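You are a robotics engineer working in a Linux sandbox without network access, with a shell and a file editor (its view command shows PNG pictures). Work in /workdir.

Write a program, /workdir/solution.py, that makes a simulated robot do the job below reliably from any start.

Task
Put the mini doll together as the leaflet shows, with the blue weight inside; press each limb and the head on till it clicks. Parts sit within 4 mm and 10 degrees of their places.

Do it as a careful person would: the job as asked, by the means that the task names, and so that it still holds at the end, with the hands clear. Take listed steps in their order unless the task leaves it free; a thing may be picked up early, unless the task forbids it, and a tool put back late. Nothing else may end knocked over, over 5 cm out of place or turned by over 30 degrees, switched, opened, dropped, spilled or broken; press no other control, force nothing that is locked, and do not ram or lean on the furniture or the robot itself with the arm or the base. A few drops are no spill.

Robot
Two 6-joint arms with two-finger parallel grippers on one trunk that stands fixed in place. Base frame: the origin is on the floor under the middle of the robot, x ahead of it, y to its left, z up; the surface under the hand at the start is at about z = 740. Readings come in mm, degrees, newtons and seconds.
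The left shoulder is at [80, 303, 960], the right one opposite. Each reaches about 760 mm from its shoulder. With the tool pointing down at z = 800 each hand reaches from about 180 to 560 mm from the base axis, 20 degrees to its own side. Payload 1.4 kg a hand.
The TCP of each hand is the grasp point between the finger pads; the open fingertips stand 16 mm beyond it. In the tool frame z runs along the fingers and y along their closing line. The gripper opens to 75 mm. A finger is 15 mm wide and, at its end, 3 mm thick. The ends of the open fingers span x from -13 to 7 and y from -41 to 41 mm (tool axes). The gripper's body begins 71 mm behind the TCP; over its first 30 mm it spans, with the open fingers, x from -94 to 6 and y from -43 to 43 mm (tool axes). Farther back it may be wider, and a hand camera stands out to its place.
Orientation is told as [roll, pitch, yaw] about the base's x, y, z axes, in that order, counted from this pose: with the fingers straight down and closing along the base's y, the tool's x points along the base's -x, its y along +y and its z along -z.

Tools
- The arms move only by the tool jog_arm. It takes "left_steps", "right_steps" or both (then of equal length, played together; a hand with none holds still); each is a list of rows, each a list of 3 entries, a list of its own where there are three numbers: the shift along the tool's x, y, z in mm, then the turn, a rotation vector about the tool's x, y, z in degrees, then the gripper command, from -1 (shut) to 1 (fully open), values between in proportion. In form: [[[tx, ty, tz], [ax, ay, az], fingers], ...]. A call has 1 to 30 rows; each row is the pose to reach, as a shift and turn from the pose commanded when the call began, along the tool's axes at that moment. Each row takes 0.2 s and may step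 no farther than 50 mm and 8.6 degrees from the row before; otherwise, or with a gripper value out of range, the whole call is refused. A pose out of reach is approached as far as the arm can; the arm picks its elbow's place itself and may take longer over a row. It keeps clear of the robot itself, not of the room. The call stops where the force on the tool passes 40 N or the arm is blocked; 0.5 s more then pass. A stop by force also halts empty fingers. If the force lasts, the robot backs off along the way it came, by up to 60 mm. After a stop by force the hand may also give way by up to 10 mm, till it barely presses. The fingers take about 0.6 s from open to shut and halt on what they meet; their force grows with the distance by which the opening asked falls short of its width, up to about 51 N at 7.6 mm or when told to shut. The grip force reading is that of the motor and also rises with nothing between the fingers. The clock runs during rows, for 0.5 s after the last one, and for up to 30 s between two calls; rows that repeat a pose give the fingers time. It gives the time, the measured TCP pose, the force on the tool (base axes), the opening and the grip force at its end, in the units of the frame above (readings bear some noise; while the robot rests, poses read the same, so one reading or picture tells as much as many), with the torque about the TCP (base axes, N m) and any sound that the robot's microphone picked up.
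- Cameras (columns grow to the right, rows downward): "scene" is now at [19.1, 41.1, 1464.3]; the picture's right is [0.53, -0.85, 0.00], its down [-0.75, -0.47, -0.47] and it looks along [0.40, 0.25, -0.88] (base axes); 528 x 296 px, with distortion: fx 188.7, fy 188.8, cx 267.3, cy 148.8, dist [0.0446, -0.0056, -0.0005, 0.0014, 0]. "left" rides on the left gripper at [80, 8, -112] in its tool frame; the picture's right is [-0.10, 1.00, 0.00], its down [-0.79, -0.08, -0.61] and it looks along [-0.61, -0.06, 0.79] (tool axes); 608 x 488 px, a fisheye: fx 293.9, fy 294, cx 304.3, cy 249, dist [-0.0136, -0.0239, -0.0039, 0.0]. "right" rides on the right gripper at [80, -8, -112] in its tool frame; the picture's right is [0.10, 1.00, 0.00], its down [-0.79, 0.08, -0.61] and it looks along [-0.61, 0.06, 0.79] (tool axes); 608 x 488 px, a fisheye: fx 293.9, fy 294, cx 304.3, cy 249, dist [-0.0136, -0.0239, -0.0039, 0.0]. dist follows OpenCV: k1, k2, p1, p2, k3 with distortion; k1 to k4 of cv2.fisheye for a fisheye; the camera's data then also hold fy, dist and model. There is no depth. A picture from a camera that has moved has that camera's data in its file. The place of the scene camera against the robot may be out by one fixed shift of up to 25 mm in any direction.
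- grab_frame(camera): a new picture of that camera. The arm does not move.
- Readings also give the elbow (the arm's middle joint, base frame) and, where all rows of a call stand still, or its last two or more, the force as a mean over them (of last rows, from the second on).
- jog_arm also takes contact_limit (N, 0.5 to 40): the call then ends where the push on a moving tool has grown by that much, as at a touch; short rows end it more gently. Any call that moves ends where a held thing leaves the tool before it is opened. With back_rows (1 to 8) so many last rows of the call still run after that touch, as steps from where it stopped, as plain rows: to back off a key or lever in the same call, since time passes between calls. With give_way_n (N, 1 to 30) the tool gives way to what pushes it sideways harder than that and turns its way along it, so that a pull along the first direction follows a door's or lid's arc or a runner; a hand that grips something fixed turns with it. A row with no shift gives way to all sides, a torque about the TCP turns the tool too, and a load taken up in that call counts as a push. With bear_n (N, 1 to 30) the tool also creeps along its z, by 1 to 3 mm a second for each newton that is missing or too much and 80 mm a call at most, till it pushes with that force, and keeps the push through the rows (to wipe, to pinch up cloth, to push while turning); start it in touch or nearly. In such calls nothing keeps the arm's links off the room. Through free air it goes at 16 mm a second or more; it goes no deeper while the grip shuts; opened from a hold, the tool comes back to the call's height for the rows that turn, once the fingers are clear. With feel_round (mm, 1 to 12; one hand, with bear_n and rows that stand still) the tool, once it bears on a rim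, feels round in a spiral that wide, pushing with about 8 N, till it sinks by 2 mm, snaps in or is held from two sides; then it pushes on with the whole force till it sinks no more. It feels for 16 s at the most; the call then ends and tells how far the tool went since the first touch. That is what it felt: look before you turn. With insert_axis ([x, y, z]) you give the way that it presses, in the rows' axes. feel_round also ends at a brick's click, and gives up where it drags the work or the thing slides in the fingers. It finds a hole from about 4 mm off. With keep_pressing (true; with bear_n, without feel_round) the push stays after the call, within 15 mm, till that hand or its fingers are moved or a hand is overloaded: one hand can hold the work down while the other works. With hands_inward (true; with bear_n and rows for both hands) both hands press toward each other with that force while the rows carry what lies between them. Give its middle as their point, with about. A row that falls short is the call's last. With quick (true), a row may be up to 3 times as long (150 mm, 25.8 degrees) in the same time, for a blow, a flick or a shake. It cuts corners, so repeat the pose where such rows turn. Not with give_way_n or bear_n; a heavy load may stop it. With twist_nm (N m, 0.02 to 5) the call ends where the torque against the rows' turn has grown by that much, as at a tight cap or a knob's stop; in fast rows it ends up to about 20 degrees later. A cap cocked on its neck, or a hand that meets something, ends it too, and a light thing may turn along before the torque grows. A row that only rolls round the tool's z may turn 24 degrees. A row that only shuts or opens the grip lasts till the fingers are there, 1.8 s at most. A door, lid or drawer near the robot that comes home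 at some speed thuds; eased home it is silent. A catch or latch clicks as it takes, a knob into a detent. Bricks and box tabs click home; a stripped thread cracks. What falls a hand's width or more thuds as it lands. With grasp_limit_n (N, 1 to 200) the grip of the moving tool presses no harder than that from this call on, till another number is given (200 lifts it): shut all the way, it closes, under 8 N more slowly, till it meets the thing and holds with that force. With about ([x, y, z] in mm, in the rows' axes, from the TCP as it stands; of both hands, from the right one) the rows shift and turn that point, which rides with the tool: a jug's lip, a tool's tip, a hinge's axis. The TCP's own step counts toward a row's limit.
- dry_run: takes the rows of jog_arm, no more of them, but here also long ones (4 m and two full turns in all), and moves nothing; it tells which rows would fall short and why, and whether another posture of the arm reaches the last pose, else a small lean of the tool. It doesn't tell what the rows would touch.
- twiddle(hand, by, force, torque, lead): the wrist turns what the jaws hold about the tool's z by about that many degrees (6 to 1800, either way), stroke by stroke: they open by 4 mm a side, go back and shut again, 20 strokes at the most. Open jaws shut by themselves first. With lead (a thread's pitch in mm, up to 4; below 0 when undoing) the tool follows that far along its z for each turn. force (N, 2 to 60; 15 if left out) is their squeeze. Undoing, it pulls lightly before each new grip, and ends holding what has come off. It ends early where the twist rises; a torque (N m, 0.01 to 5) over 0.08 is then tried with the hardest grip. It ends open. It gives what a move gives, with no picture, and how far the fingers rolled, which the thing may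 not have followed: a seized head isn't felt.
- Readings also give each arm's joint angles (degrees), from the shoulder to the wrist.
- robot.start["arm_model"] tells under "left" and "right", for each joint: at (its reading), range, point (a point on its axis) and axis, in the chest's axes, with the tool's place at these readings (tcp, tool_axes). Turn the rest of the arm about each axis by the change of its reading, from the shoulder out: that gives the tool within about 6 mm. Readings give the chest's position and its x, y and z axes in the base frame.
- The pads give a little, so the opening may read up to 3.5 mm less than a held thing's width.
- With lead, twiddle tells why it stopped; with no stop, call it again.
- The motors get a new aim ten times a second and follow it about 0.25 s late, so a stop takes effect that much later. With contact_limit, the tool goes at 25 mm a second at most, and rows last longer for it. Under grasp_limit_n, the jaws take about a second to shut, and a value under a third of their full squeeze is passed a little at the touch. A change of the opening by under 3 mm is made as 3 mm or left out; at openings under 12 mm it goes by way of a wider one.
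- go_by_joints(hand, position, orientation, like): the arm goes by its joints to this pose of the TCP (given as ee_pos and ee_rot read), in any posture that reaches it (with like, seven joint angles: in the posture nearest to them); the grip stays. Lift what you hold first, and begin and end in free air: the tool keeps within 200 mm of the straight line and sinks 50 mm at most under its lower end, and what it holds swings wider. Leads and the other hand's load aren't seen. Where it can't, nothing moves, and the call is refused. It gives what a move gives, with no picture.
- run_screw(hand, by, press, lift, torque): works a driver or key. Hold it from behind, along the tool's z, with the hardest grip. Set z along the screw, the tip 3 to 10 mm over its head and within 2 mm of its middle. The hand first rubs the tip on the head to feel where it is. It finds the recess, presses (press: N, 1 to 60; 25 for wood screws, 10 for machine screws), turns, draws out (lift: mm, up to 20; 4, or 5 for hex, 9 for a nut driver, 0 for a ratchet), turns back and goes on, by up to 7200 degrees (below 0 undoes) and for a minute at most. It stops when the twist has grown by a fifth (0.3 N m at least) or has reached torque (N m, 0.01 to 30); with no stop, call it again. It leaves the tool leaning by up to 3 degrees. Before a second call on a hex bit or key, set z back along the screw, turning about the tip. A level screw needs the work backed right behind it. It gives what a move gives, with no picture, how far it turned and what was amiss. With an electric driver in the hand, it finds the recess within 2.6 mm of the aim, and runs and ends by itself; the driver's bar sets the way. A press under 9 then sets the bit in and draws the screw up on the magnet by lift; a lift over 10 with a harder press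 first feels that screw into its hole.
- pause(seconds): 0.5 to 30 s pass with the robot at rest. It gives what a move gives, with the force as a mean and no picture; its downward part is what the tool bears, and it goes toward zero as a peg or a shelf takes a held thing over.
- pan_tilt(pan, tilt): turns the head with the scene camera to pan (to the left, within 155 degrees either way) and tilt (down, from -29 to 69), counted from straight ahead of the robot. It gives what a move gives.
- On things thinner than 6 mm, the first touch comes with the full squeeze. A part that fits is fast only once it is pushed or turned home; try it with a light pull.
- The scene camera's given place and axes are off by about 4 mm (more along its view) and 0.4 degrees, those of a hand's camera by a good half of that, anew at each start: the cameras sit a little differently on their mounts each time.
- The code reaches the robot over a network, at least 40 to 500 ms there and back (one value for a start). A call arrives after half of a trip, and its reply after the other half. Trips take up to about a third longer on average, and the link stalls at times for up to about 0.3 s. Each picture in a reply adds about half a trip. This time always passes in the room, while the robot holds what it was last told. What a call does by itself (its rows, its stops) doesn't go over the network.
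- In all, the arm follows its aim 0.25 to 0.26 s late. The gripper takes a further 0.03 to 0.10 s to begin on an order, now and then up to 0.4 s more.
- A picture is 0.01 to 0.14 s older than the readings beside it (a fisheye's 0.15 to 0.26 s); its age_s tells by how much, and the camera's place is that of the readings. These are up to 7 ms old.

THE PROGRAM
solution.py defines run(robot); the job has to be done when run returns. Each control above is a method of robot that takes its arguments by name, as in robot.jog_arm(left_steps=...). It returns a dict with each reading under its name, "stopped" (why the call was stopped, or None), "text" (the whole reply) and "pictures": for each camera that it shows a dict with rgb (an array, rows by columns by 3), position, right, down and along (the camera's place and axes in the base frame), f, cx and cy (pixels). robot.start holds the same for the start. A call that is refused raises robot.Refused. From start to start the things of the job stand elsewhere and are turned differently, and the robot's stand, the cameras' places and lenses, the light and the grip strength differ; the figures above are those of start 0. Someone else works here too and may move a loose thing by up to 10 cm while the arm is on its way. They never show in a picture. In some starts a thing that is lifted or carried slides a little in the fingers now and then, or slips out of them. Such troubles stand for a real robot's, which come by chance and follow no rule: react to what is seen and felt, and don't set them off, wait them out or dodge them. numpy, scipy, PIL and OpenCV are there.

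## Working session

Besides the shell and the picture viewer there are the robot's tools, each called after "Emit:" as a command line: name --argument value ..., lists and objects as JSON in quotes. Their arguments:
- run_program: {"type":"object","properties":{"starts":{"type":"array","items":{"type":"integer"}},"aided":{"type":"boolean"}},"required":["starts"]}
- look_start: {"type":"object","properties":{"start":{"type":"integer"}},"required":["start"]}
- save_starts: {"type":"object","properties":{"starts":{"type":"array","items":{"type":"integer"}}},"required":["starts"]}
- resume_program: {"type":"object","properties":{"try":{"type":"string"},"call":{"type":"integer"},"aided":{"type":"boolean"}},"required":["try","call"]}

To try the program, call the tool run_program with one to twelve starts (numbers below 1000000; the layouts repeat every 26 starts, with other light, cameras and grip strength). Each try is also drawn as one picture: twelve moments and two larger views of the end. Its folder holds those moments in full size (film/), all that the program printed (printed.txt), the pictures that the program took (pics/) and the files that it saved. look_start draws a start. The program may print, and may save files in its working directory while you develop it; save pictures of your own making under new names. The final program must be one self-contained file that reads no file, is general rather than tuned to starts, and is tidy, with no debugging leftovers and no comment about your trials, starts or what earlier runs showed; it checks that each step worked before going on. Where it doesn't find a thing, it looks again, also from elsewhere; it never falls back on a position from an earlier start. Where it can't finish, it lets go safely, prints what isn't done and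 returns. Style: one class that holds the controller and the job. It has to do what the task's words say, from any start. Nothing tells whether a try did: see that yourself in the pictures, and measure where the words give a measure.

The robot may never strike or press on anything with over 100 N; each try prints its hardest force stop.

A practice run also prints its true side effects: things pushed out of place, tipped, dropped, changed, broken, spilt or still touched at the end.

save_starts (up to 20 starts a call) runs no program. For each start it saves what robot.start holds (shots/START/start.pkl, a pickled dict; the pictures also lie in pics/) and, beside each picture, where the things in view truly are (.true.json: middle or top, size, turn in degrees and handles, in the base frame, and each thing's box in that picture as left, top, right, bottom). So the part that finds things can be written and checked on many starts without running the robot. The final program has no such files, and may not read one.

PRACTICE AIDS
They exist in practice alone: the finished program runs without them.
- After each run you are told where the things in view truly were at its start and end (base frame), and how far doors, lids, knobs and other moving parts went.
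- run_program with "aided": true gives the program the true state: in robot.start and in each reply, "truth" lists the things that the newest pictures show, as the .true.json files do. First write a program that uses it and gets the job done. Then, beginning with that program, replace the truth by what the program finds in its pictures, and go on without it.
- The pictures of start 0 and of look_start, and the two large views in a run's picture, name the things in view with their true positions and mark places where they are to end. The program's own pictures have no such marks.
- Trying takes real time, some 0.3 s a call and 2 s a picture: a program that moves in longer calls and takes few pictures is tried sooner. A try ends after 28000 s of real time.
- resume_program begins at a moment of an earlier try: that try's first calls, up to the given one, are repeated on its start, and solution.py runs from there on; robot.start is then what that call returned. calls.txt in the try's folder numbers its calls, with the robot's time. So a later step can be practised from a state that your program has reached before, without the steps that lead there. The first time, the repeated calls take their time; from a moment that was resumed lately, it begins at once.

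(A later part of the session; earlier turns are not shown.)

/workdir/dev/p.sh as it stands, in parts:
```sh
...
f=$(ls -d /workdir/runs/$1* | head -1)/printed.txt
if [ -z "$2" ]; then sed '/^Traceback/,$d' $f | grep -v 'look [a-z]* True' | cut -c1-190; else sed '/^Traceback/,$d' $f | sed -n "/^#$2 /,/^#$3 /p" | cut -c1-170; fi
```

Emit:
run_program --starts '[7,8,9,10]' --aided true

```text
start 7: the program ran to its end; ended at 1329 s after 783 calls; force stops 0; side effects: none; picture: runs/047_start7/film.png
truly, at the start (base frame, mm): mini doll torso middle [534.0, 263.0, 788.0], turned 5.0 degrees; body weight middle [709.0, 36.0, 781.0], turned -56.0 degrees; mini doll leg middle [474.0, 166.0, 758.0], turned -1.0 degrees; mini doll leg middle [496.0, -18.0, 758.0], turned -1.0 degrees; mini doll arm middle [630.0, 239.0, 750.0], turned 154.0 degrees; mini doll arm middle [700.0, -58.0, 750.0], turned -148.0 degrees; mini doll head middle [681.0, -245.0, 774.0], turned -63.0 degrees; pink baby t-shirt middle [633.0, -550.0, 742.0], its own corners (two of the hem, then the upper outer ends) [[466.0, -703.0, 742.0], [438.0, -435.0, 745.0], [699.0, -333.0, 743.0], [743.0, -749.0, 743.0]], the middle of its top edge [793.0, -533.0, 742.0], 100% lying open
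truly, at the end (base frame, mm): mini doll torso middle [523.0, -87.0, 788.0], turned -97.0 degrees; mini doll leg middle [464.0, -48.0, 760.0], turned 74.0 degrees; mini doll leg middle [457.0, -111.0, 760.0], turned -78.0 degrees; mini doll arm middle [501.0, -38.0, 810.0], turned -173.0 degrees; mini doll arm middle [490.0, -129.0, 810.0], turned 159.0 degrees; mini doll head middle [521.0, -86.0, 862.0], turned -97.0 degrees; magnetic soother middle [608.0, -69.0, 748.0], turned 106.0 degrees
  0.02 -0.42  0.34]
Setback: no way to move the doll
#755 RECOVER [('prepare', 2351), ('prepare', 1908), ('restage', 1838), ('move', 1796), ('clear_away', 1848), ('place_doll', 1871)]
Setback: no way to move the doll
#757 RECOVER [('prepare', 2351), ('prepare', 1908), ('restage', 1838), ('move', 1796), ('clear_away', 1848), ('place_doll', 1871)]
Setback: no way to move the doll
#758 RECOVER [('prepare', 2351), ('prepare', 1908), ('restage', 1838), ('move', 1796), ('clear_away', 1848), ('place_doll', 1871)]
Setback: no way to move the doll
#760 RECOVER [('prepare', 2351), ('prepare', 1908), ('restage', 1838), ('move', 1796), ('clear_away', 1848), ('place_doll', 1871)]
Setback: no way to move the doll
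#762 RECOVER [('prepare', 2351), ('prepare', 1908), ('restage', 1838), ('move', 1796), ('clear_away', 1848), ('place_doll', 1871)]
Setback: no way to move the doll
#764 RECOVER [('prepare', 2351), ('prepare', 1908), ('restage', 1838), ('move', 1796), ('clear_away', 1848), ('place_doll', 1871)]
Setback: no way to move the doll
#766 RECOVER [('prepare', 2351), ('prepare', 1908), ('restage', 1838), ('move', 1796), ('clear_away', 1848), ('place_doll', 1871)]
Setback: no way to move the doll
#767 RECOVER [('prepare', 2351), ('prepare', 1908), ('restage', 1838), ('move', 1796), ('clear_away', 1848), ('place_doll', 1871)]
Setback: no way to move the doll
#768 RECOVER [('prepare', 2351), ('prepare', 1908), ('restage', 1838), ('move', 1796), ('clear_away', 1848), ('place_doll', 1871)]
Setback: no way to move the doll
#770 RECOVER [('prepare', 2351), ('prepare', 1908), ('restage', 1838), ('move', 1796), ('clear_away', 1848), ('place_doll', 1871)]
Setback: no way to move the doll
#772 RECOVER [('prepare', 2351), ('prepare', 1908), ('restage', 1838), ('move', 1796), ('clear_away', 1848), ('place_doll', 1871)]
Setback: no way to move the doll
#774 RECOVER [('prepare', 2351), ('prepare', 1908), ('restage', 1838), ('move', 1796), ('clear_away', 1848), ('place_doll', 1871)]
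Setback: no way to move the doll
#775 RECOVER [('prepare', 2351), ('prepare', 1908), ('restage', 1838), ('move', 1796), ('clear_away', 1848), ('place_doll', 1871)]
Setback: no way to move the doll
#776 RECOVER [('prepare', 2351), ('prepare', 1908), ('restage', 1838), ('move', 1796), ('clear_away', 1848), ('place_doll', 1871)]
Setback: no way to move the doll
#778 RECOVER [('prepare', 2351), ('prepare', 1908), ('restage', 1838), ('move', 1796), ('clear_away', 1848), ('place_doll', 1871)]
Not fitted: soother

start 8: the program ran to its end; ended at 1220 s after 747 calls; force stops 0; side effects: none; picture: runs/047_start8/film.png
truly, at the start (base frame, mm): mini doll torso middle [381.0, 165.0, 788.0], turned 102.0 degrees; body weight middle [510.0, 328.0, 781.0], turned 147.0 degrees; mini doll leg middle [485.0, 267.0, 758.0], turned 17.0 degrees; mini doll leg middle [504.0, 48.0, 758.0], turned -4.0 degrees; mini doll arm middle [603.0, 143.0, 750.0], turned -167.0 degrees; mini doll arm middle [632.0, 32.0, 750.0], turned 161.0 degrees; mini doll head middle [645.0, -178.0, 774.0], turned -25.0 degrees; magnetic soother middle [421.0, 62.0, 748.0], turned -82.0 degrees
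truly, at the end (base frame, mm): mini doll torso middle [507.0, 159.0, 788.0], turned -91.0 degrees; mini doll leg middle [445.0, 192.0, 760.0], turned -116.0 degrees; mini doll leg middle [443.0, 129.0, 760.0], turned 119.0 degrees; mini doll arm middle [480.0, 206.0, 809.0], turned -167.0 degrees; mini doll arm middle [478.0, 114.0, 810.0], turned 165.0 degrees; mini doll head middle [504.0, 159.0, 862.0], turned -91.0 degrees; magnetic soother middle [462.0, 160.0, 846.0], turned -92.0 degrees; pink baby t-shirt middle [583.0, -500.0, 742.0], its own corners (two of the hem, then the upper outer ends) [[416.0, -653.0, 742.0], [388.0, -385.0, 745.0], [649.0, -283.0, 743.0], [693.0, -699.0, 743.0]], the middle of its top edge [743.0, -483.0, 742.0], 100% lying open
0.99/81/2
#702 look right True torso:0.84/254/3 leg:0.98/272/0 leg:0.97/255/0 lefta:0.92/230/0 right:0.89/229/0 sooth:0.99/102/0
#704 look right True torso:0.86/223/0 leg:0.96/308/0 leg:0.98/283/0 lefta:0.91/247/0 sooth:0.99/118/0
#706 look right True torso:0.88/208/0 leg:0.96/281/0 leg:0.96/312/0 lefta:0.89/267/1 sooth:0.99/128/0
#712 look right True torso:0.82/224/3 leg:0.96/258/0 leg:0.95/313/1 lefta:0.84/252/7 sooth:0.96/61/0
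#714 picked 11.2 [-1.23  2.26 -0.38  1.57  0.71  0.98]
#719 look right True torso:0.90/203/3 head:0.91/211/0 lefta:0.89/180/1 right:0.91/185/1 sooth:1.07/55/0
#720 look right True torso:0.91/211/0 head:0.90/211/0 lefta:0.89/180/0 right:0.92/185/0 sooth:1.08/52/0
#726 look left True torso:0.85/173/0 head:0.97/199/0 leg:0.95/180/0 lefta:0.92/94/0 right:0.83/60/0 sooth:0.88/25/0
#727 look right True torso:0.83/234/0 head:0.96/175/0 leg:0.89/269/0 leg:0.88/218/0 lefta:0.66/186/0 right:0.93/190/0 sooth:1.05/57/0
#727 read [ 5.9  -9.86 24.73] seen [  4.76 -10.61  24.06  -2.93  -2.04  -0.02] F [0.7 0.5 0.8]
#730 look left False torso:0.88/168/0 head:0.98/193/0 leg:0.94/179/0 !lefta:0.95/25/0 right:0.85/57/0
#731 look right True torso:0.79/247/4 head:0.95/150/0 leg:0.87/324/1 leg:0.89/247/1 lefta:0.59/193/0 right:0.89/208/0 sooth:1.04/58/0
#731 read [-0.29  1.61  3.2 ] seen [ 0.89  2.73  4.98  0.16 -0.08 -0.08] F [-2.2 -3.7  0.3]
#734 look left False torso:0.82/163/0 head:0.98/190/0 leg:0.95/179/0 !lefta:0.90/23/0 right:0.80/60/0 !sooth:0.24/20/0
#735 look right True torso:0.85/237/0 head:0.96/152/0 leg:0.89/322/0 leg:0.87/248/0 lefta:0.59/196/0 right:0.92/213/0 sooth:1.05/57/0
#735 read [-0.96 -0.01  3.78] seen [-0.97 -0.03  3.98  0.17 -0.03  0.28] F [-2.9 -4.7  0.9]
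#737 look left False torso:0.85/167/0 head:0.98/196/0 leg:0.96/180/0 right:0.83/60/0 !sooth:0.08/15/0
#738 look right True torso:0.87/249/0 head:0.96/150/0 leg:0.89/306/0 leg:0.85/251/0 lefta:0.60/197/0 right:0.91/221/0 sooth:1.07/56/0
#738 read [-0.19  0.46 -0.46] seen [-0.27  0.69 -0.03 -0.02 -0.2   0.05] F [-3.2 -2.2  0.8]
#740 look right True torso:0.86/244/0 head:0.93/112/0 leg:0.89/301/1 leg:0.85/245/0 lefta:0.61/202/0 right:0.91/225/0 sooth:1.01/125/0
#742 look right True torso:0.95/206/4 head:0.94/263/2 lefta:0.92/182/1 right:0.95/199/0 sooth:0.97/108/1
#742 done soother [-0.18  0.37  1.26  1.04  0.31  0.03]
#745 look right True torso:0.85/169/0 head:0.91/150/0 leg:0.92/268/0 leg:0.96/238/0 lefta:0.90/154/0 right:0.96/118/0 sooth:0.97/107/0
The doll is put together.

start 9: the program ran to its end; ended at 1324 s after 803 calls; force stops 0; side effects: none; picture: runs/047_start9/film.png
truly, at the start (base frame, mm): mini doll torso middle [519.0, -178.0, 788.0], turned -174.0 degrees; body weight middle [483.0, -23.0, 781.0], turned 114.0 degrees; mini doll leg middle [531.0, 257.0, 758.0], turned 31.0 degrees; mini doll leg middle [616.0, -183.0, 758.0], turned 41.0 degrees; mini doll arm middle [539.0, 170.0, 750.0], turned -145.0 degrees; mini doll arm middle [626.0, -83.0, 750.0], turned -168.0 degrees; mini doll head middle [600.0, -282.0, 774.0], turned -57.0 degrees
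truly, at the end (base frame, mm): mini doll torso middle [550.0, 93.0, 788.0], turned -97.0 degrees; mini doll leg middle [491.0, 132.0, 760.0], turned -120.0 degrees; mini doll leg middle [483.0, 70.0, 760.0], turned -76.0 degrees; mini doll arm middle [528.0, 142.0, 809.0], turned -173.0 degrees; mini doll arm middle [516.0, 51.0, 810.0], turned 159.0 degrees; mini doll head middle [547.0, 94.0, 862.0], turned -98.0 degrees; magnetic soother middle [631.0, 80.0, 748.0], turned -54.0 degrees
 -0.17 -0.14 -0.23]
Setback: no way to move the doll
#775 RECOVER [('prepare', 2351), ('prepare', 1908), ('restage', 1838), ('move', 1796), ('clear_away', 1848), ('place_doll', 1871)]
Setback: no way to move the doll
#777 RECOVER [('prepare', 2351), ('prepare', 1908), ('restage', 1838), ('move', 1796), ('clear_away', 1848), ('place_doll', 1871)]
Setback: no way to move the doll
#779 RECOVER [('prepare', 2351), ('prepare', 1908), ('restage', 1838), ('move', 1796), ('clear_away', 1848), ('place_doll', 1871)]
Setback: no way to move the doll
#781 RECOVER [('prepare', 2351), ('prepare', 1908), ('restage', 1838), ('move', 1796), ('clear_away', 1848), ('place_doll', 1871)]
Setback: no way to move the doll
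#782 RECOVER [('prepare', 2351), ('prepare', 1908), ('restage', 1838), ('move', 1796), ('clear_away', 1848), ('place_doll', 1871)]
Setback: no way to move the doll
#784 RECOVER [('prepare', 2351), ('prepare', 1908), ('restage', 1838), ('move', 1796), ('clear_away', 1848), ('place_doll', 1871)]
Setback: no way to move the doll
#786 RECOVER [('prepare', 2351), ('prepare', 1908), ('restage', 1838), ('move', 1796), ('clear_away', 1848), ('place_doll', 1871)]
Setback: no way to move the doll
#787 RECOVER [('prepare', 2351), ('prepare', 1908), ('restage', 1838), ('move', 1796), ('clear_away', 1848), ('place_doll', 1871)]
Setback: no way to move the doll
#788 RECOVER [('prepare', 2351), ('prepare', 1908), ('restage', 1838), ('move', 1796), ('clear_away', 1848), ('place_doll', 1871)]
Setback: no way to move the doll
#790 RECOVER [('prepare', 2351), ('prepare', 1908), ('restage', 1838), ('move', 1796), ('clear_away', 1848), ('place_doll', 1871)]
Setback: no way to move the doll
#791 RECOVER [('prepare', 2351), ('prepare', 1908), ('restage', 1838), ('move', 1796), ('clear_away', 1848), ('place_doll', 1871)]
Setback: no way to move the doll
#792 RECOVER [('prepare', 2351), ('prepare', 1908), ('restage', 1838), ('move', 1796), ('clear_away', 1848), ('place_doll', 1871)]
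Setback: no way to move the doll
#793 RECOVER [('prepare', 2351), ('prepare', 1908), ('restage', 1838), ('move', 1796), ('clear_away', 1848), ('place_doll', 1871)]
Setback: no way to move the doll
#795 RECOVER [('prepare', 2351), ('prepare', 1908), ('restage', 1838), ('move', 1796), ('clear_away', 1848), ('place_doll', 1871)]
Setback: no way to move the doll
#796 RECOVER [('prepare', 2351), ('prepare', 1908), ('restage', 1838), ('move', 1796), ('clear_away', 1848), ('place_doll', 1871)]
Not fitted: soother

start 10: the program ran to its end; ended at 1813 s after 1067 calls; force stops 0; side effects: none; picture: runs/047_start10/film.png
truly, at the start (base frame, mm): mini doll torso middle [464.0, 153.0, 788.0], turned -141.0 degrees; body weight middle [543.0, 154.0, 781.0], turned -44.0 degrees; mini doll leg middle [435.0, 289.0, 758.0], turned 23.0 degrees; mini doll leg middle [455.0, -4.0, 758.0], turned 14.0 degrees; mini doll arm middle [668.0, 327.0, 750.0], turned -144.0 degrees; mini doll arm middle [552.0, 3.0, 750.0], turned 165.0 degrees; mini doll head middle [646.0, 204.0, 774.0], turned 57.0 degrees; magnetic soother middle [607.0, -91.0, 748.0], turned 166.0 degrees; pink baby t-shirt middle [583.0, -450.0, 742.0], its own corners (two of the hem, then the upper outer ends) [[416.0, -603.0, 742.0], [388.0, -335.0, 745.0], [649.0, -233.0, 743.0], [693.0, -649.0, 743.0]], the middle of its top edge [743.0, -433.0, 742.0], 100% lying open
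truly, at the end (base frame, mm): mini doll torso middle [414.0, 102.0, 788.0], turned 101.0 degrees; mini doll leg middle [481.0, 83.0, 760.0], turned 14.0 degrees; mini doll leg middle [469.0, 144.0, 760.0], turned -50.0 degrees; mini doll arm middle [450.0, 62.0, 810.0], turned 25.0 degrees; mini doll arm middle [433.0, 152.0, 810.0], turned -3.0 degrees; mini doll head middle [416.0, 102.0, 862.0], turned 102.0 degrees; magnetic soother middle [607.0, -91.0, 748.0], turned 166.0 degrees; pink baby t-shirt middle [583.0, -450.0, 742.0], its own corners (two of the hem, then the upper outer ends) [[416.0, -603.0, 742.0], [388.0, -335.0, 745.0], [649.0, -233.0, 743.0], [693.0, -649.0, 743.0]], the middle of its top edge [743.0, -433.0, 742.0], 100% lying open
13/0 head:0.96/237/0 leg:0.94/75/0 lefta:0.98/151/0 right:0.93/189/0 sooth:0.94/36/0
#1034 read [-0.57 -0.17  1.6 ] seen [-0.46 -0.06  1.71  0.09  0.05 -0.05] F [-0.2  0.5  1.4]
#1036 look right True torso:0.91/194/0 head:0.95/126/0 leg:0.93/175/0 leg:0.85/107/0 lefta:0.94/91/0 right:0.95/60/0
#1037 look left True torso:0.92/318/0 head:0.95/231/0 leg:0.94/74/0 lefta:0.97/151/0 right:0.91/187/0 sooth:0.93/36/0
#1037 read [-0.01 -0.53  0.79] seen [-0.05 -0.48  0.97  0.05 -0.39 -0.02] F [-0.5 -0.4  0.3]
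#1038 jog_arm ['heard: snap']
#1038 pulse head (8, 0) True SNAP
#1040 look left True torso:0.92/313/0 head:0.97/309/0 leg:0.93/73/0 lefta:0.98/156/0 right:0.93/193/0 sooth:0.94/36/0
#1042 look left True torso:0.89/208/2 head:0.98/148/0 leg:0.95/74/0 lefta:0.92/123/0 right:0.95/143/0 sooth:0.93/38/0
#1042 done head [-0.31 -0.13 -0.15 -0.1   0.51 -0.01]
Setback: no way to move the doll
#1042 RECOVER [('prepare', 2351), ('prepare', 1900), ('place_doll', 1871)]
Setback: no way to move the doll
#1044 RECOVER [('prepare', 2351), ('prepare', 1900), ('place_doll', 1871)]
Setback: no way to move the doll
#1046 RECOVER [('prepare', 2351), ('prepare', 1900), ('place_doll', 1871)]
Setback: no way to move the doll
#1047 RECOVER [('prepare', 2351), ('prepare', 1900), ('place_doll', 1871)]
Setback: no way to move the doll
#1048 RECOVER [('prepare', 2351), ('prepare', 1900), ('place_doll', 1871)]
Setback: no way to move the doll
#1049 RECOVER [('prepare', 2351), ('prepare', 1900), ('place_doll', 1871)]
Setback: no way to move the doll
#1050 RECOVER [('prepare', 2351), ('prepare', 1900), ('place_doll', 1871)]
Setback: no way to move the doll
#1051 RECOVER [('prepare', 2351), ('prepare', 1900), ('place_doll', 1871)]
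Setback: no way to move the doll
#1053 RECOVER [('prepare', 2351), ('prepare', 1900), ('place_doll', 1871)]
Setback: no way to move the doll
#1054 RECOVER [('prepare', 2351), ('prepare', 1900), ('place_doll', 1871)]
Setback: no way to move the doll
#1055 RECOVER [('prepare', 2351), ('prepare', 1900), ('place_doll', 1871)]
Setback: no way to move the doll
#1056 RECOVER [('prepare', 2351), ('prepare', 1900), ('place_doll', 1871)]
Setback: no way to move the doll
#1059 RECOVER [('prepare', 2351), ('prepare', 1900), ('place_doll', 1871)]
Setback: no way to move the doll
#1060 RECOVER [('prepare', 2351), ('prepare', 1900), ('place_doll', 1871)]
Setback: no way to move the doll
#1061 RECOVER [('prepare', 2351), ('prepare', 1900), ('place_doll', 1871)]
Not fitted: soother
```

```bash
cd /workdir/dev; cat > q.sh <<'EOF'
#!/bin/sh
# q.sh RUN: the main events of every start of a run
for d in /workdir/runs/$1*; do echo "== $d"; sed '/^Traceback/,$d' $d/printed.txt | grep -v -e ' look ' -e ' read ' -e ' settle ' -e 'heard: snap' -e ' picked ' -e ' put ' -e ' HOLD' -e ' JOB ' -e ' done ' -e 'SNAP$'| awk '/DROPPED|PICK/{p=1} p' | sed "s/  */ /g; s/\([0-9]\)\.[0-9]* /\1 /g; s/\([0-9]\)\.[0-9]*\]/\1]/g; s/'centre': //g; s/'yaw': //g; s/'tilt': /t/g; s/\.0,/,/g; s/('\([a-z_]*\)', [0-9]*)/\1/g; s/ at \[[^]]*\]//g" | cut -c1-130 | awk '{k=$0; sub(/^#[0-9]* /,"",k); if(k==a||k==b){}else print; b=a; a=k}' | tr '\n' ';'; echo; done
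EOF
./q.sh 047
```

```text
== /workdir/runs/047_start10
#38 PICK left leg tilt 16;#56 FORGET leg;#56 DROPPED leg;#61 FOUND leg [ 492 -35 755 -2 129 -117] merit 0.93;#68 TRUTH [{[435, 289, 758], 23, t90}, {[452, -43, 752], -85, t95}];#68 LIES leg up [-0 -1 -0] middle [450 -40 752];#68 CANT UPSET head;#68 PICK left weight tilt 16;#91 FORGET weight;#91 DROPPED weight;#95 FOUND weight [ 490 151 751 -122 6 -120] merit 0.93;#99 TRUTH [{[532, 152, 751], -87, t90}];#99 LIES weight up [ 0 -0 -0] middle [537 149 751];#99 PICK left torso tilt 24;#101 FORGET soother;#101 FOUND soother [613 -89 740 -0 0 0] merit 0.92;#114 PUT [491 69 740 -0 0 163];#137 FOUND leg [ 491 -33 754 4 0 -176] merit 0.78;#140 TRUTH [{[607, -91, 748], 166, t0}];#140 LIES soother up [-0 -0 1] middle [609 -92 747];#140 PICK left weight tilt 8;#161 PUT [525 150 751 -76 -61 -61];#174 FORGET weight;Setback: the weight is lost;#174 RECOVER [prepare, prepare, restage, move, move_by_stage, move, put_down, where];#180 FOUND weight [524 151 749 -74 -60 -63] merit 0.91;#186 TRUTH [{[524, 194, 751], -1, t90}];#186 LIES weight up [ 0 -0 0] middle [525 191 750];#186 PICK left weight tilt 48;#208 PUT [557 168 740 0 0 111 ];#225 FORGET weight;Setback: the weight is lost;#225 RECOVER [prepare, prepare, restage, move, put_down, where];#233 FOUND weight [559 170 740 0 0 109] merit 0.90;#240 TRUTH [{[557, 172, 781], 147, t180}];#240 LIES weight up [-0 0 1] middle [558 170 780];#240 PICK left weight tilt 24;#293 PICK left leg tilt 48;#376 PICK right leg tilt 48;#384 FORGET leg;Setback: the leg is not where it was;#384 RECOVER [assemble, assemble, pick, pick, grip, find_in_place];#392 FOUND leg [ 491 -35 755 -2 124 -122] merit 0.92;#397 TRUTH [{[435, 119, 760], 176, t90}, {[452, -43, 752], -85, t95}];#397 LIES leg up [-0 -1 0 ] middle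 [450 -41 752];#397 PICK right leg tilt 48;#415 PUT [445 -82 740 14 -89 14];#432 FORGET leg;Setback: the leg is lost;#432 RECOVER [prepare, prepare, restage, move, move_by_stage, move, put_down, where];#437 FOUND leg [448 -79 740 15 -89 14] merit 0.89;#444 TRUTH [{[435, 119, 760], 176, t90}, {[445, -82, 781], -161, t0}];#444 LIES leg up [ 1 -0 -0] middle [444 -80 780];#444 PICK right leg tilt 56;#464 PUT [446 -61 753 0 -0 -84];#483 FORGET leg;Setback: the leg is lost;#483 RECOVER [prepare, prepare, restage, move, put_down, where];#488 FOUND leg [448 -62 754 -0 -1 -85] merit 0.93;#493 TRUTH [{[435, 119, 760], 176, t90}, {[454, -104, 758], 102, t90}];#493 LIES leg up [0 0 1 ] middle [ 452 -102 756];#493 PICK right leg tilt 48;#562 PICK right left arm tilt 48;#633 PICK left right arm tilt 32;#651 PUT [658 321 752 -5 -4 163];#668 PICK left right arm tilt 44;Setback: the right arm won't enter;#766 RECOVER [assemble, assemble, engage];#778 PICK left right arm tilt 39;#780 PUT [ 459 -140 752 -5 -0 107];#795 PICK left torso tilt 24;#816 PUT [419 100 740 0 0 13];#837 PICK right right arm tilt 16;#854 PUT [ 457 -128 752 3 5 -149];#868 PICK right right arm tilt 48;Setback: lost sight of the right arm or of the doll;#901 RECOVER [assemble, assemble, engage, watch, watch];#910 PICK right right arm tilt 45;#997 PICK left head tilt 32;Setback: no way to move the doll;#1042 RECOVER [prepare, prepare, place_doll];Not fitted: soother;
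== /workdir/runs/047_start7
#39 PICK left leg tilt 16;#61 FORGET leg;#61 DROPPED leg;#65 FOUND leg [508 169 754 0 0 168] merit 0.95;#70 TRUTH [{[469, 181, 758], -5, t90}, {[496, -18, 758], -1, t90}];#70 LIES leg up [0 0 1 ] middle [467 176 756];#70 CANT UPSET weight;#70 CANT UPSET soother;#70 PICK left torso tilt 48;#87 PUT [ 524 -129 740 0 0 -179];#107 PICK left weight tilt 60;#128 PUT [473 60 740 -0 0 -59];#149 PICK right weight tilt 24;Setback: the weight has slid in the fingers;#174 RECOVER [assemble, assemble, check_grasp];#177 PICK right weight tilt 23;#177 PUT [ 466 -214 740 0 0 -68];#195 PICK right weight tilt 24;#242 PICK right leg tilt 48;#331 PICK left leg tilt 48;#401 PICK right torso tilt 24;#421 PUT [518 -91 740 -0 0 172];#441 PICK right left arm tilt 48;#463 PUT [ 556 -207 752 5 -0 -96];#556 PICK left right arm tilt 32;#575 PUT [619 196 752 -5 -3 147];#596 PICK left right arm tilt 48;#682 PICK right head tilt 40;Setback: lost sight of the head or of the doll;#713 RECOVER [assemble, assemble, watch, watch];#723 PICK right head tilt 39;Setback: no way to move the doll;#755 RECOVER [prepare, prepare, restage, move, clear_away, place_doll];Not fitted: soother;
== /workdir/runs/047_start8
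#37 PICK right leg tilt 32;#63 FORGET leg;#63 DROPPED leg;#67 FOUND leg [547 69 755 2 129 118] merit 0.92;#73 TRUTH [{[485, 267, 758], 17, t90}, {[506, 81, 752], 85, t95}];#73 LIES leg up [-0 1 -0] middle [506 75 751];#73 PICK left torso tilt 16;#89 PUT [498 157 740 0 -0 175];#103 PICK left weight tilt 16;#145 PICK left leg tilt 48;#209 PICK right leg tilt 48;#229 PUT [424 -35 740 35 -84 35];#240 FORGET leg;Setback: the leg is lost;#240 RECOVER [prepare, prepare, restage, move, move_by_stage, move, put_down, where];#245 FOUND leg [429 -34 740 36 -85 35] merit 0.94;#251 TRUTH [{[441, 194, 760], -116, t90}, {[429, -34, 781], -135, t0}];#251 LIES leg up [ 1 0 -0] middle [427 -35 780];#251 PICK right leg tilt 56;#266 PUT [406 -27 753 -0 0 -83];#280 FORGET leg;Setback: the leg is lost;#280 RECOVER [prepare, prepare, restage, move, put_down, where];#286 FOUND leg [410 -26 754 -0 -1 -84] merit 0.96;#291 TRUTH [{[441, 194, 760], -116, t90}, {[416, -64, 758], 102, t90}];#291 LIES leg up [0 0 1 ] middle [413 -65 757];#291 PICK right leg tilt 48;#359 PICK left left arm tilt 40;#376 PUT [ 608 20 752 5 -1 -126];#390 PICK right left arm tilt 44;#483 PICK left right arm tilt 40;#502 PUT [647 160 752 -5 -2 130];#517 PICK left right arm tilt 48;#606 PICK right head tilt 32;#624 PUT [459 -29 740 -0 -0 171];#640 PICK left head tilt 16;#695 PICK right soother tilt -24;
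== /workdir/runs/047_start9
#38 PICK right torso tilt 24;#61 FORGET torso;#61 DROPPED torso;#66 FOUND torso [ 507 -201 769 54 -80 22] merit 0.79;#70 TRUTH [{[477, -239, 763], 140, t95}];#70 LIES torso up [ 0 0 -0] middle [ 475 -238 766];#70 CANT UPSET soother;#70 CANT UPSET right arm;#70 PICK right torso tilt 52;#88 PUT [ 506 -185 740 -0 -0 111];#105 FORGET torso;Setback: the torso is lost;#105 RECOVER [prepare, prepare, place_doll, move, put_down, where];#110 FOUND torso [ 511 -184 740 0 -0 111] merit 0.81;#117 TRUTH [{[514, -187, 788], -160, t0}];#117 LIES torso up [ 0 -0 1] middle [ 510 -181 788];#117 PICK right torso tilt 24;#132 PUT [ 524 -113 740 -0 -0 -179];#148 PICK right weight tilt 24;#199 PICK left leg tilt 48;#255 pulse leg (8, 0) True ;#267 PICK right head tilt 24;#287 PUT [ 521 -327 740 -0 -0 -132];#301 PICK right leg tilt 48;#353 pulse leg (8, 0) True ;#366 PICK left right arm tilt 48;#442 PICK left torso tilt 44;#473 PUT [ 580 -1 740 0 0 -177 ];#521 PUT [ 547 96 740 -0 0 -177];#544 PICK left torso tilt 24;#569 PUT [548 92 740 0 -0 174];#589 PICK right left arm tilt 32;#610 PUT [ 611 -53 752 5 -1 -114];#631 PICK right left arm tilt 48;#724 PICK right head tilt 48;Setback: no way to move the doll;#775 RECOVER [prepare, prepare, restage, move, clear_away, place_doll];Not fitted: soother;
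```

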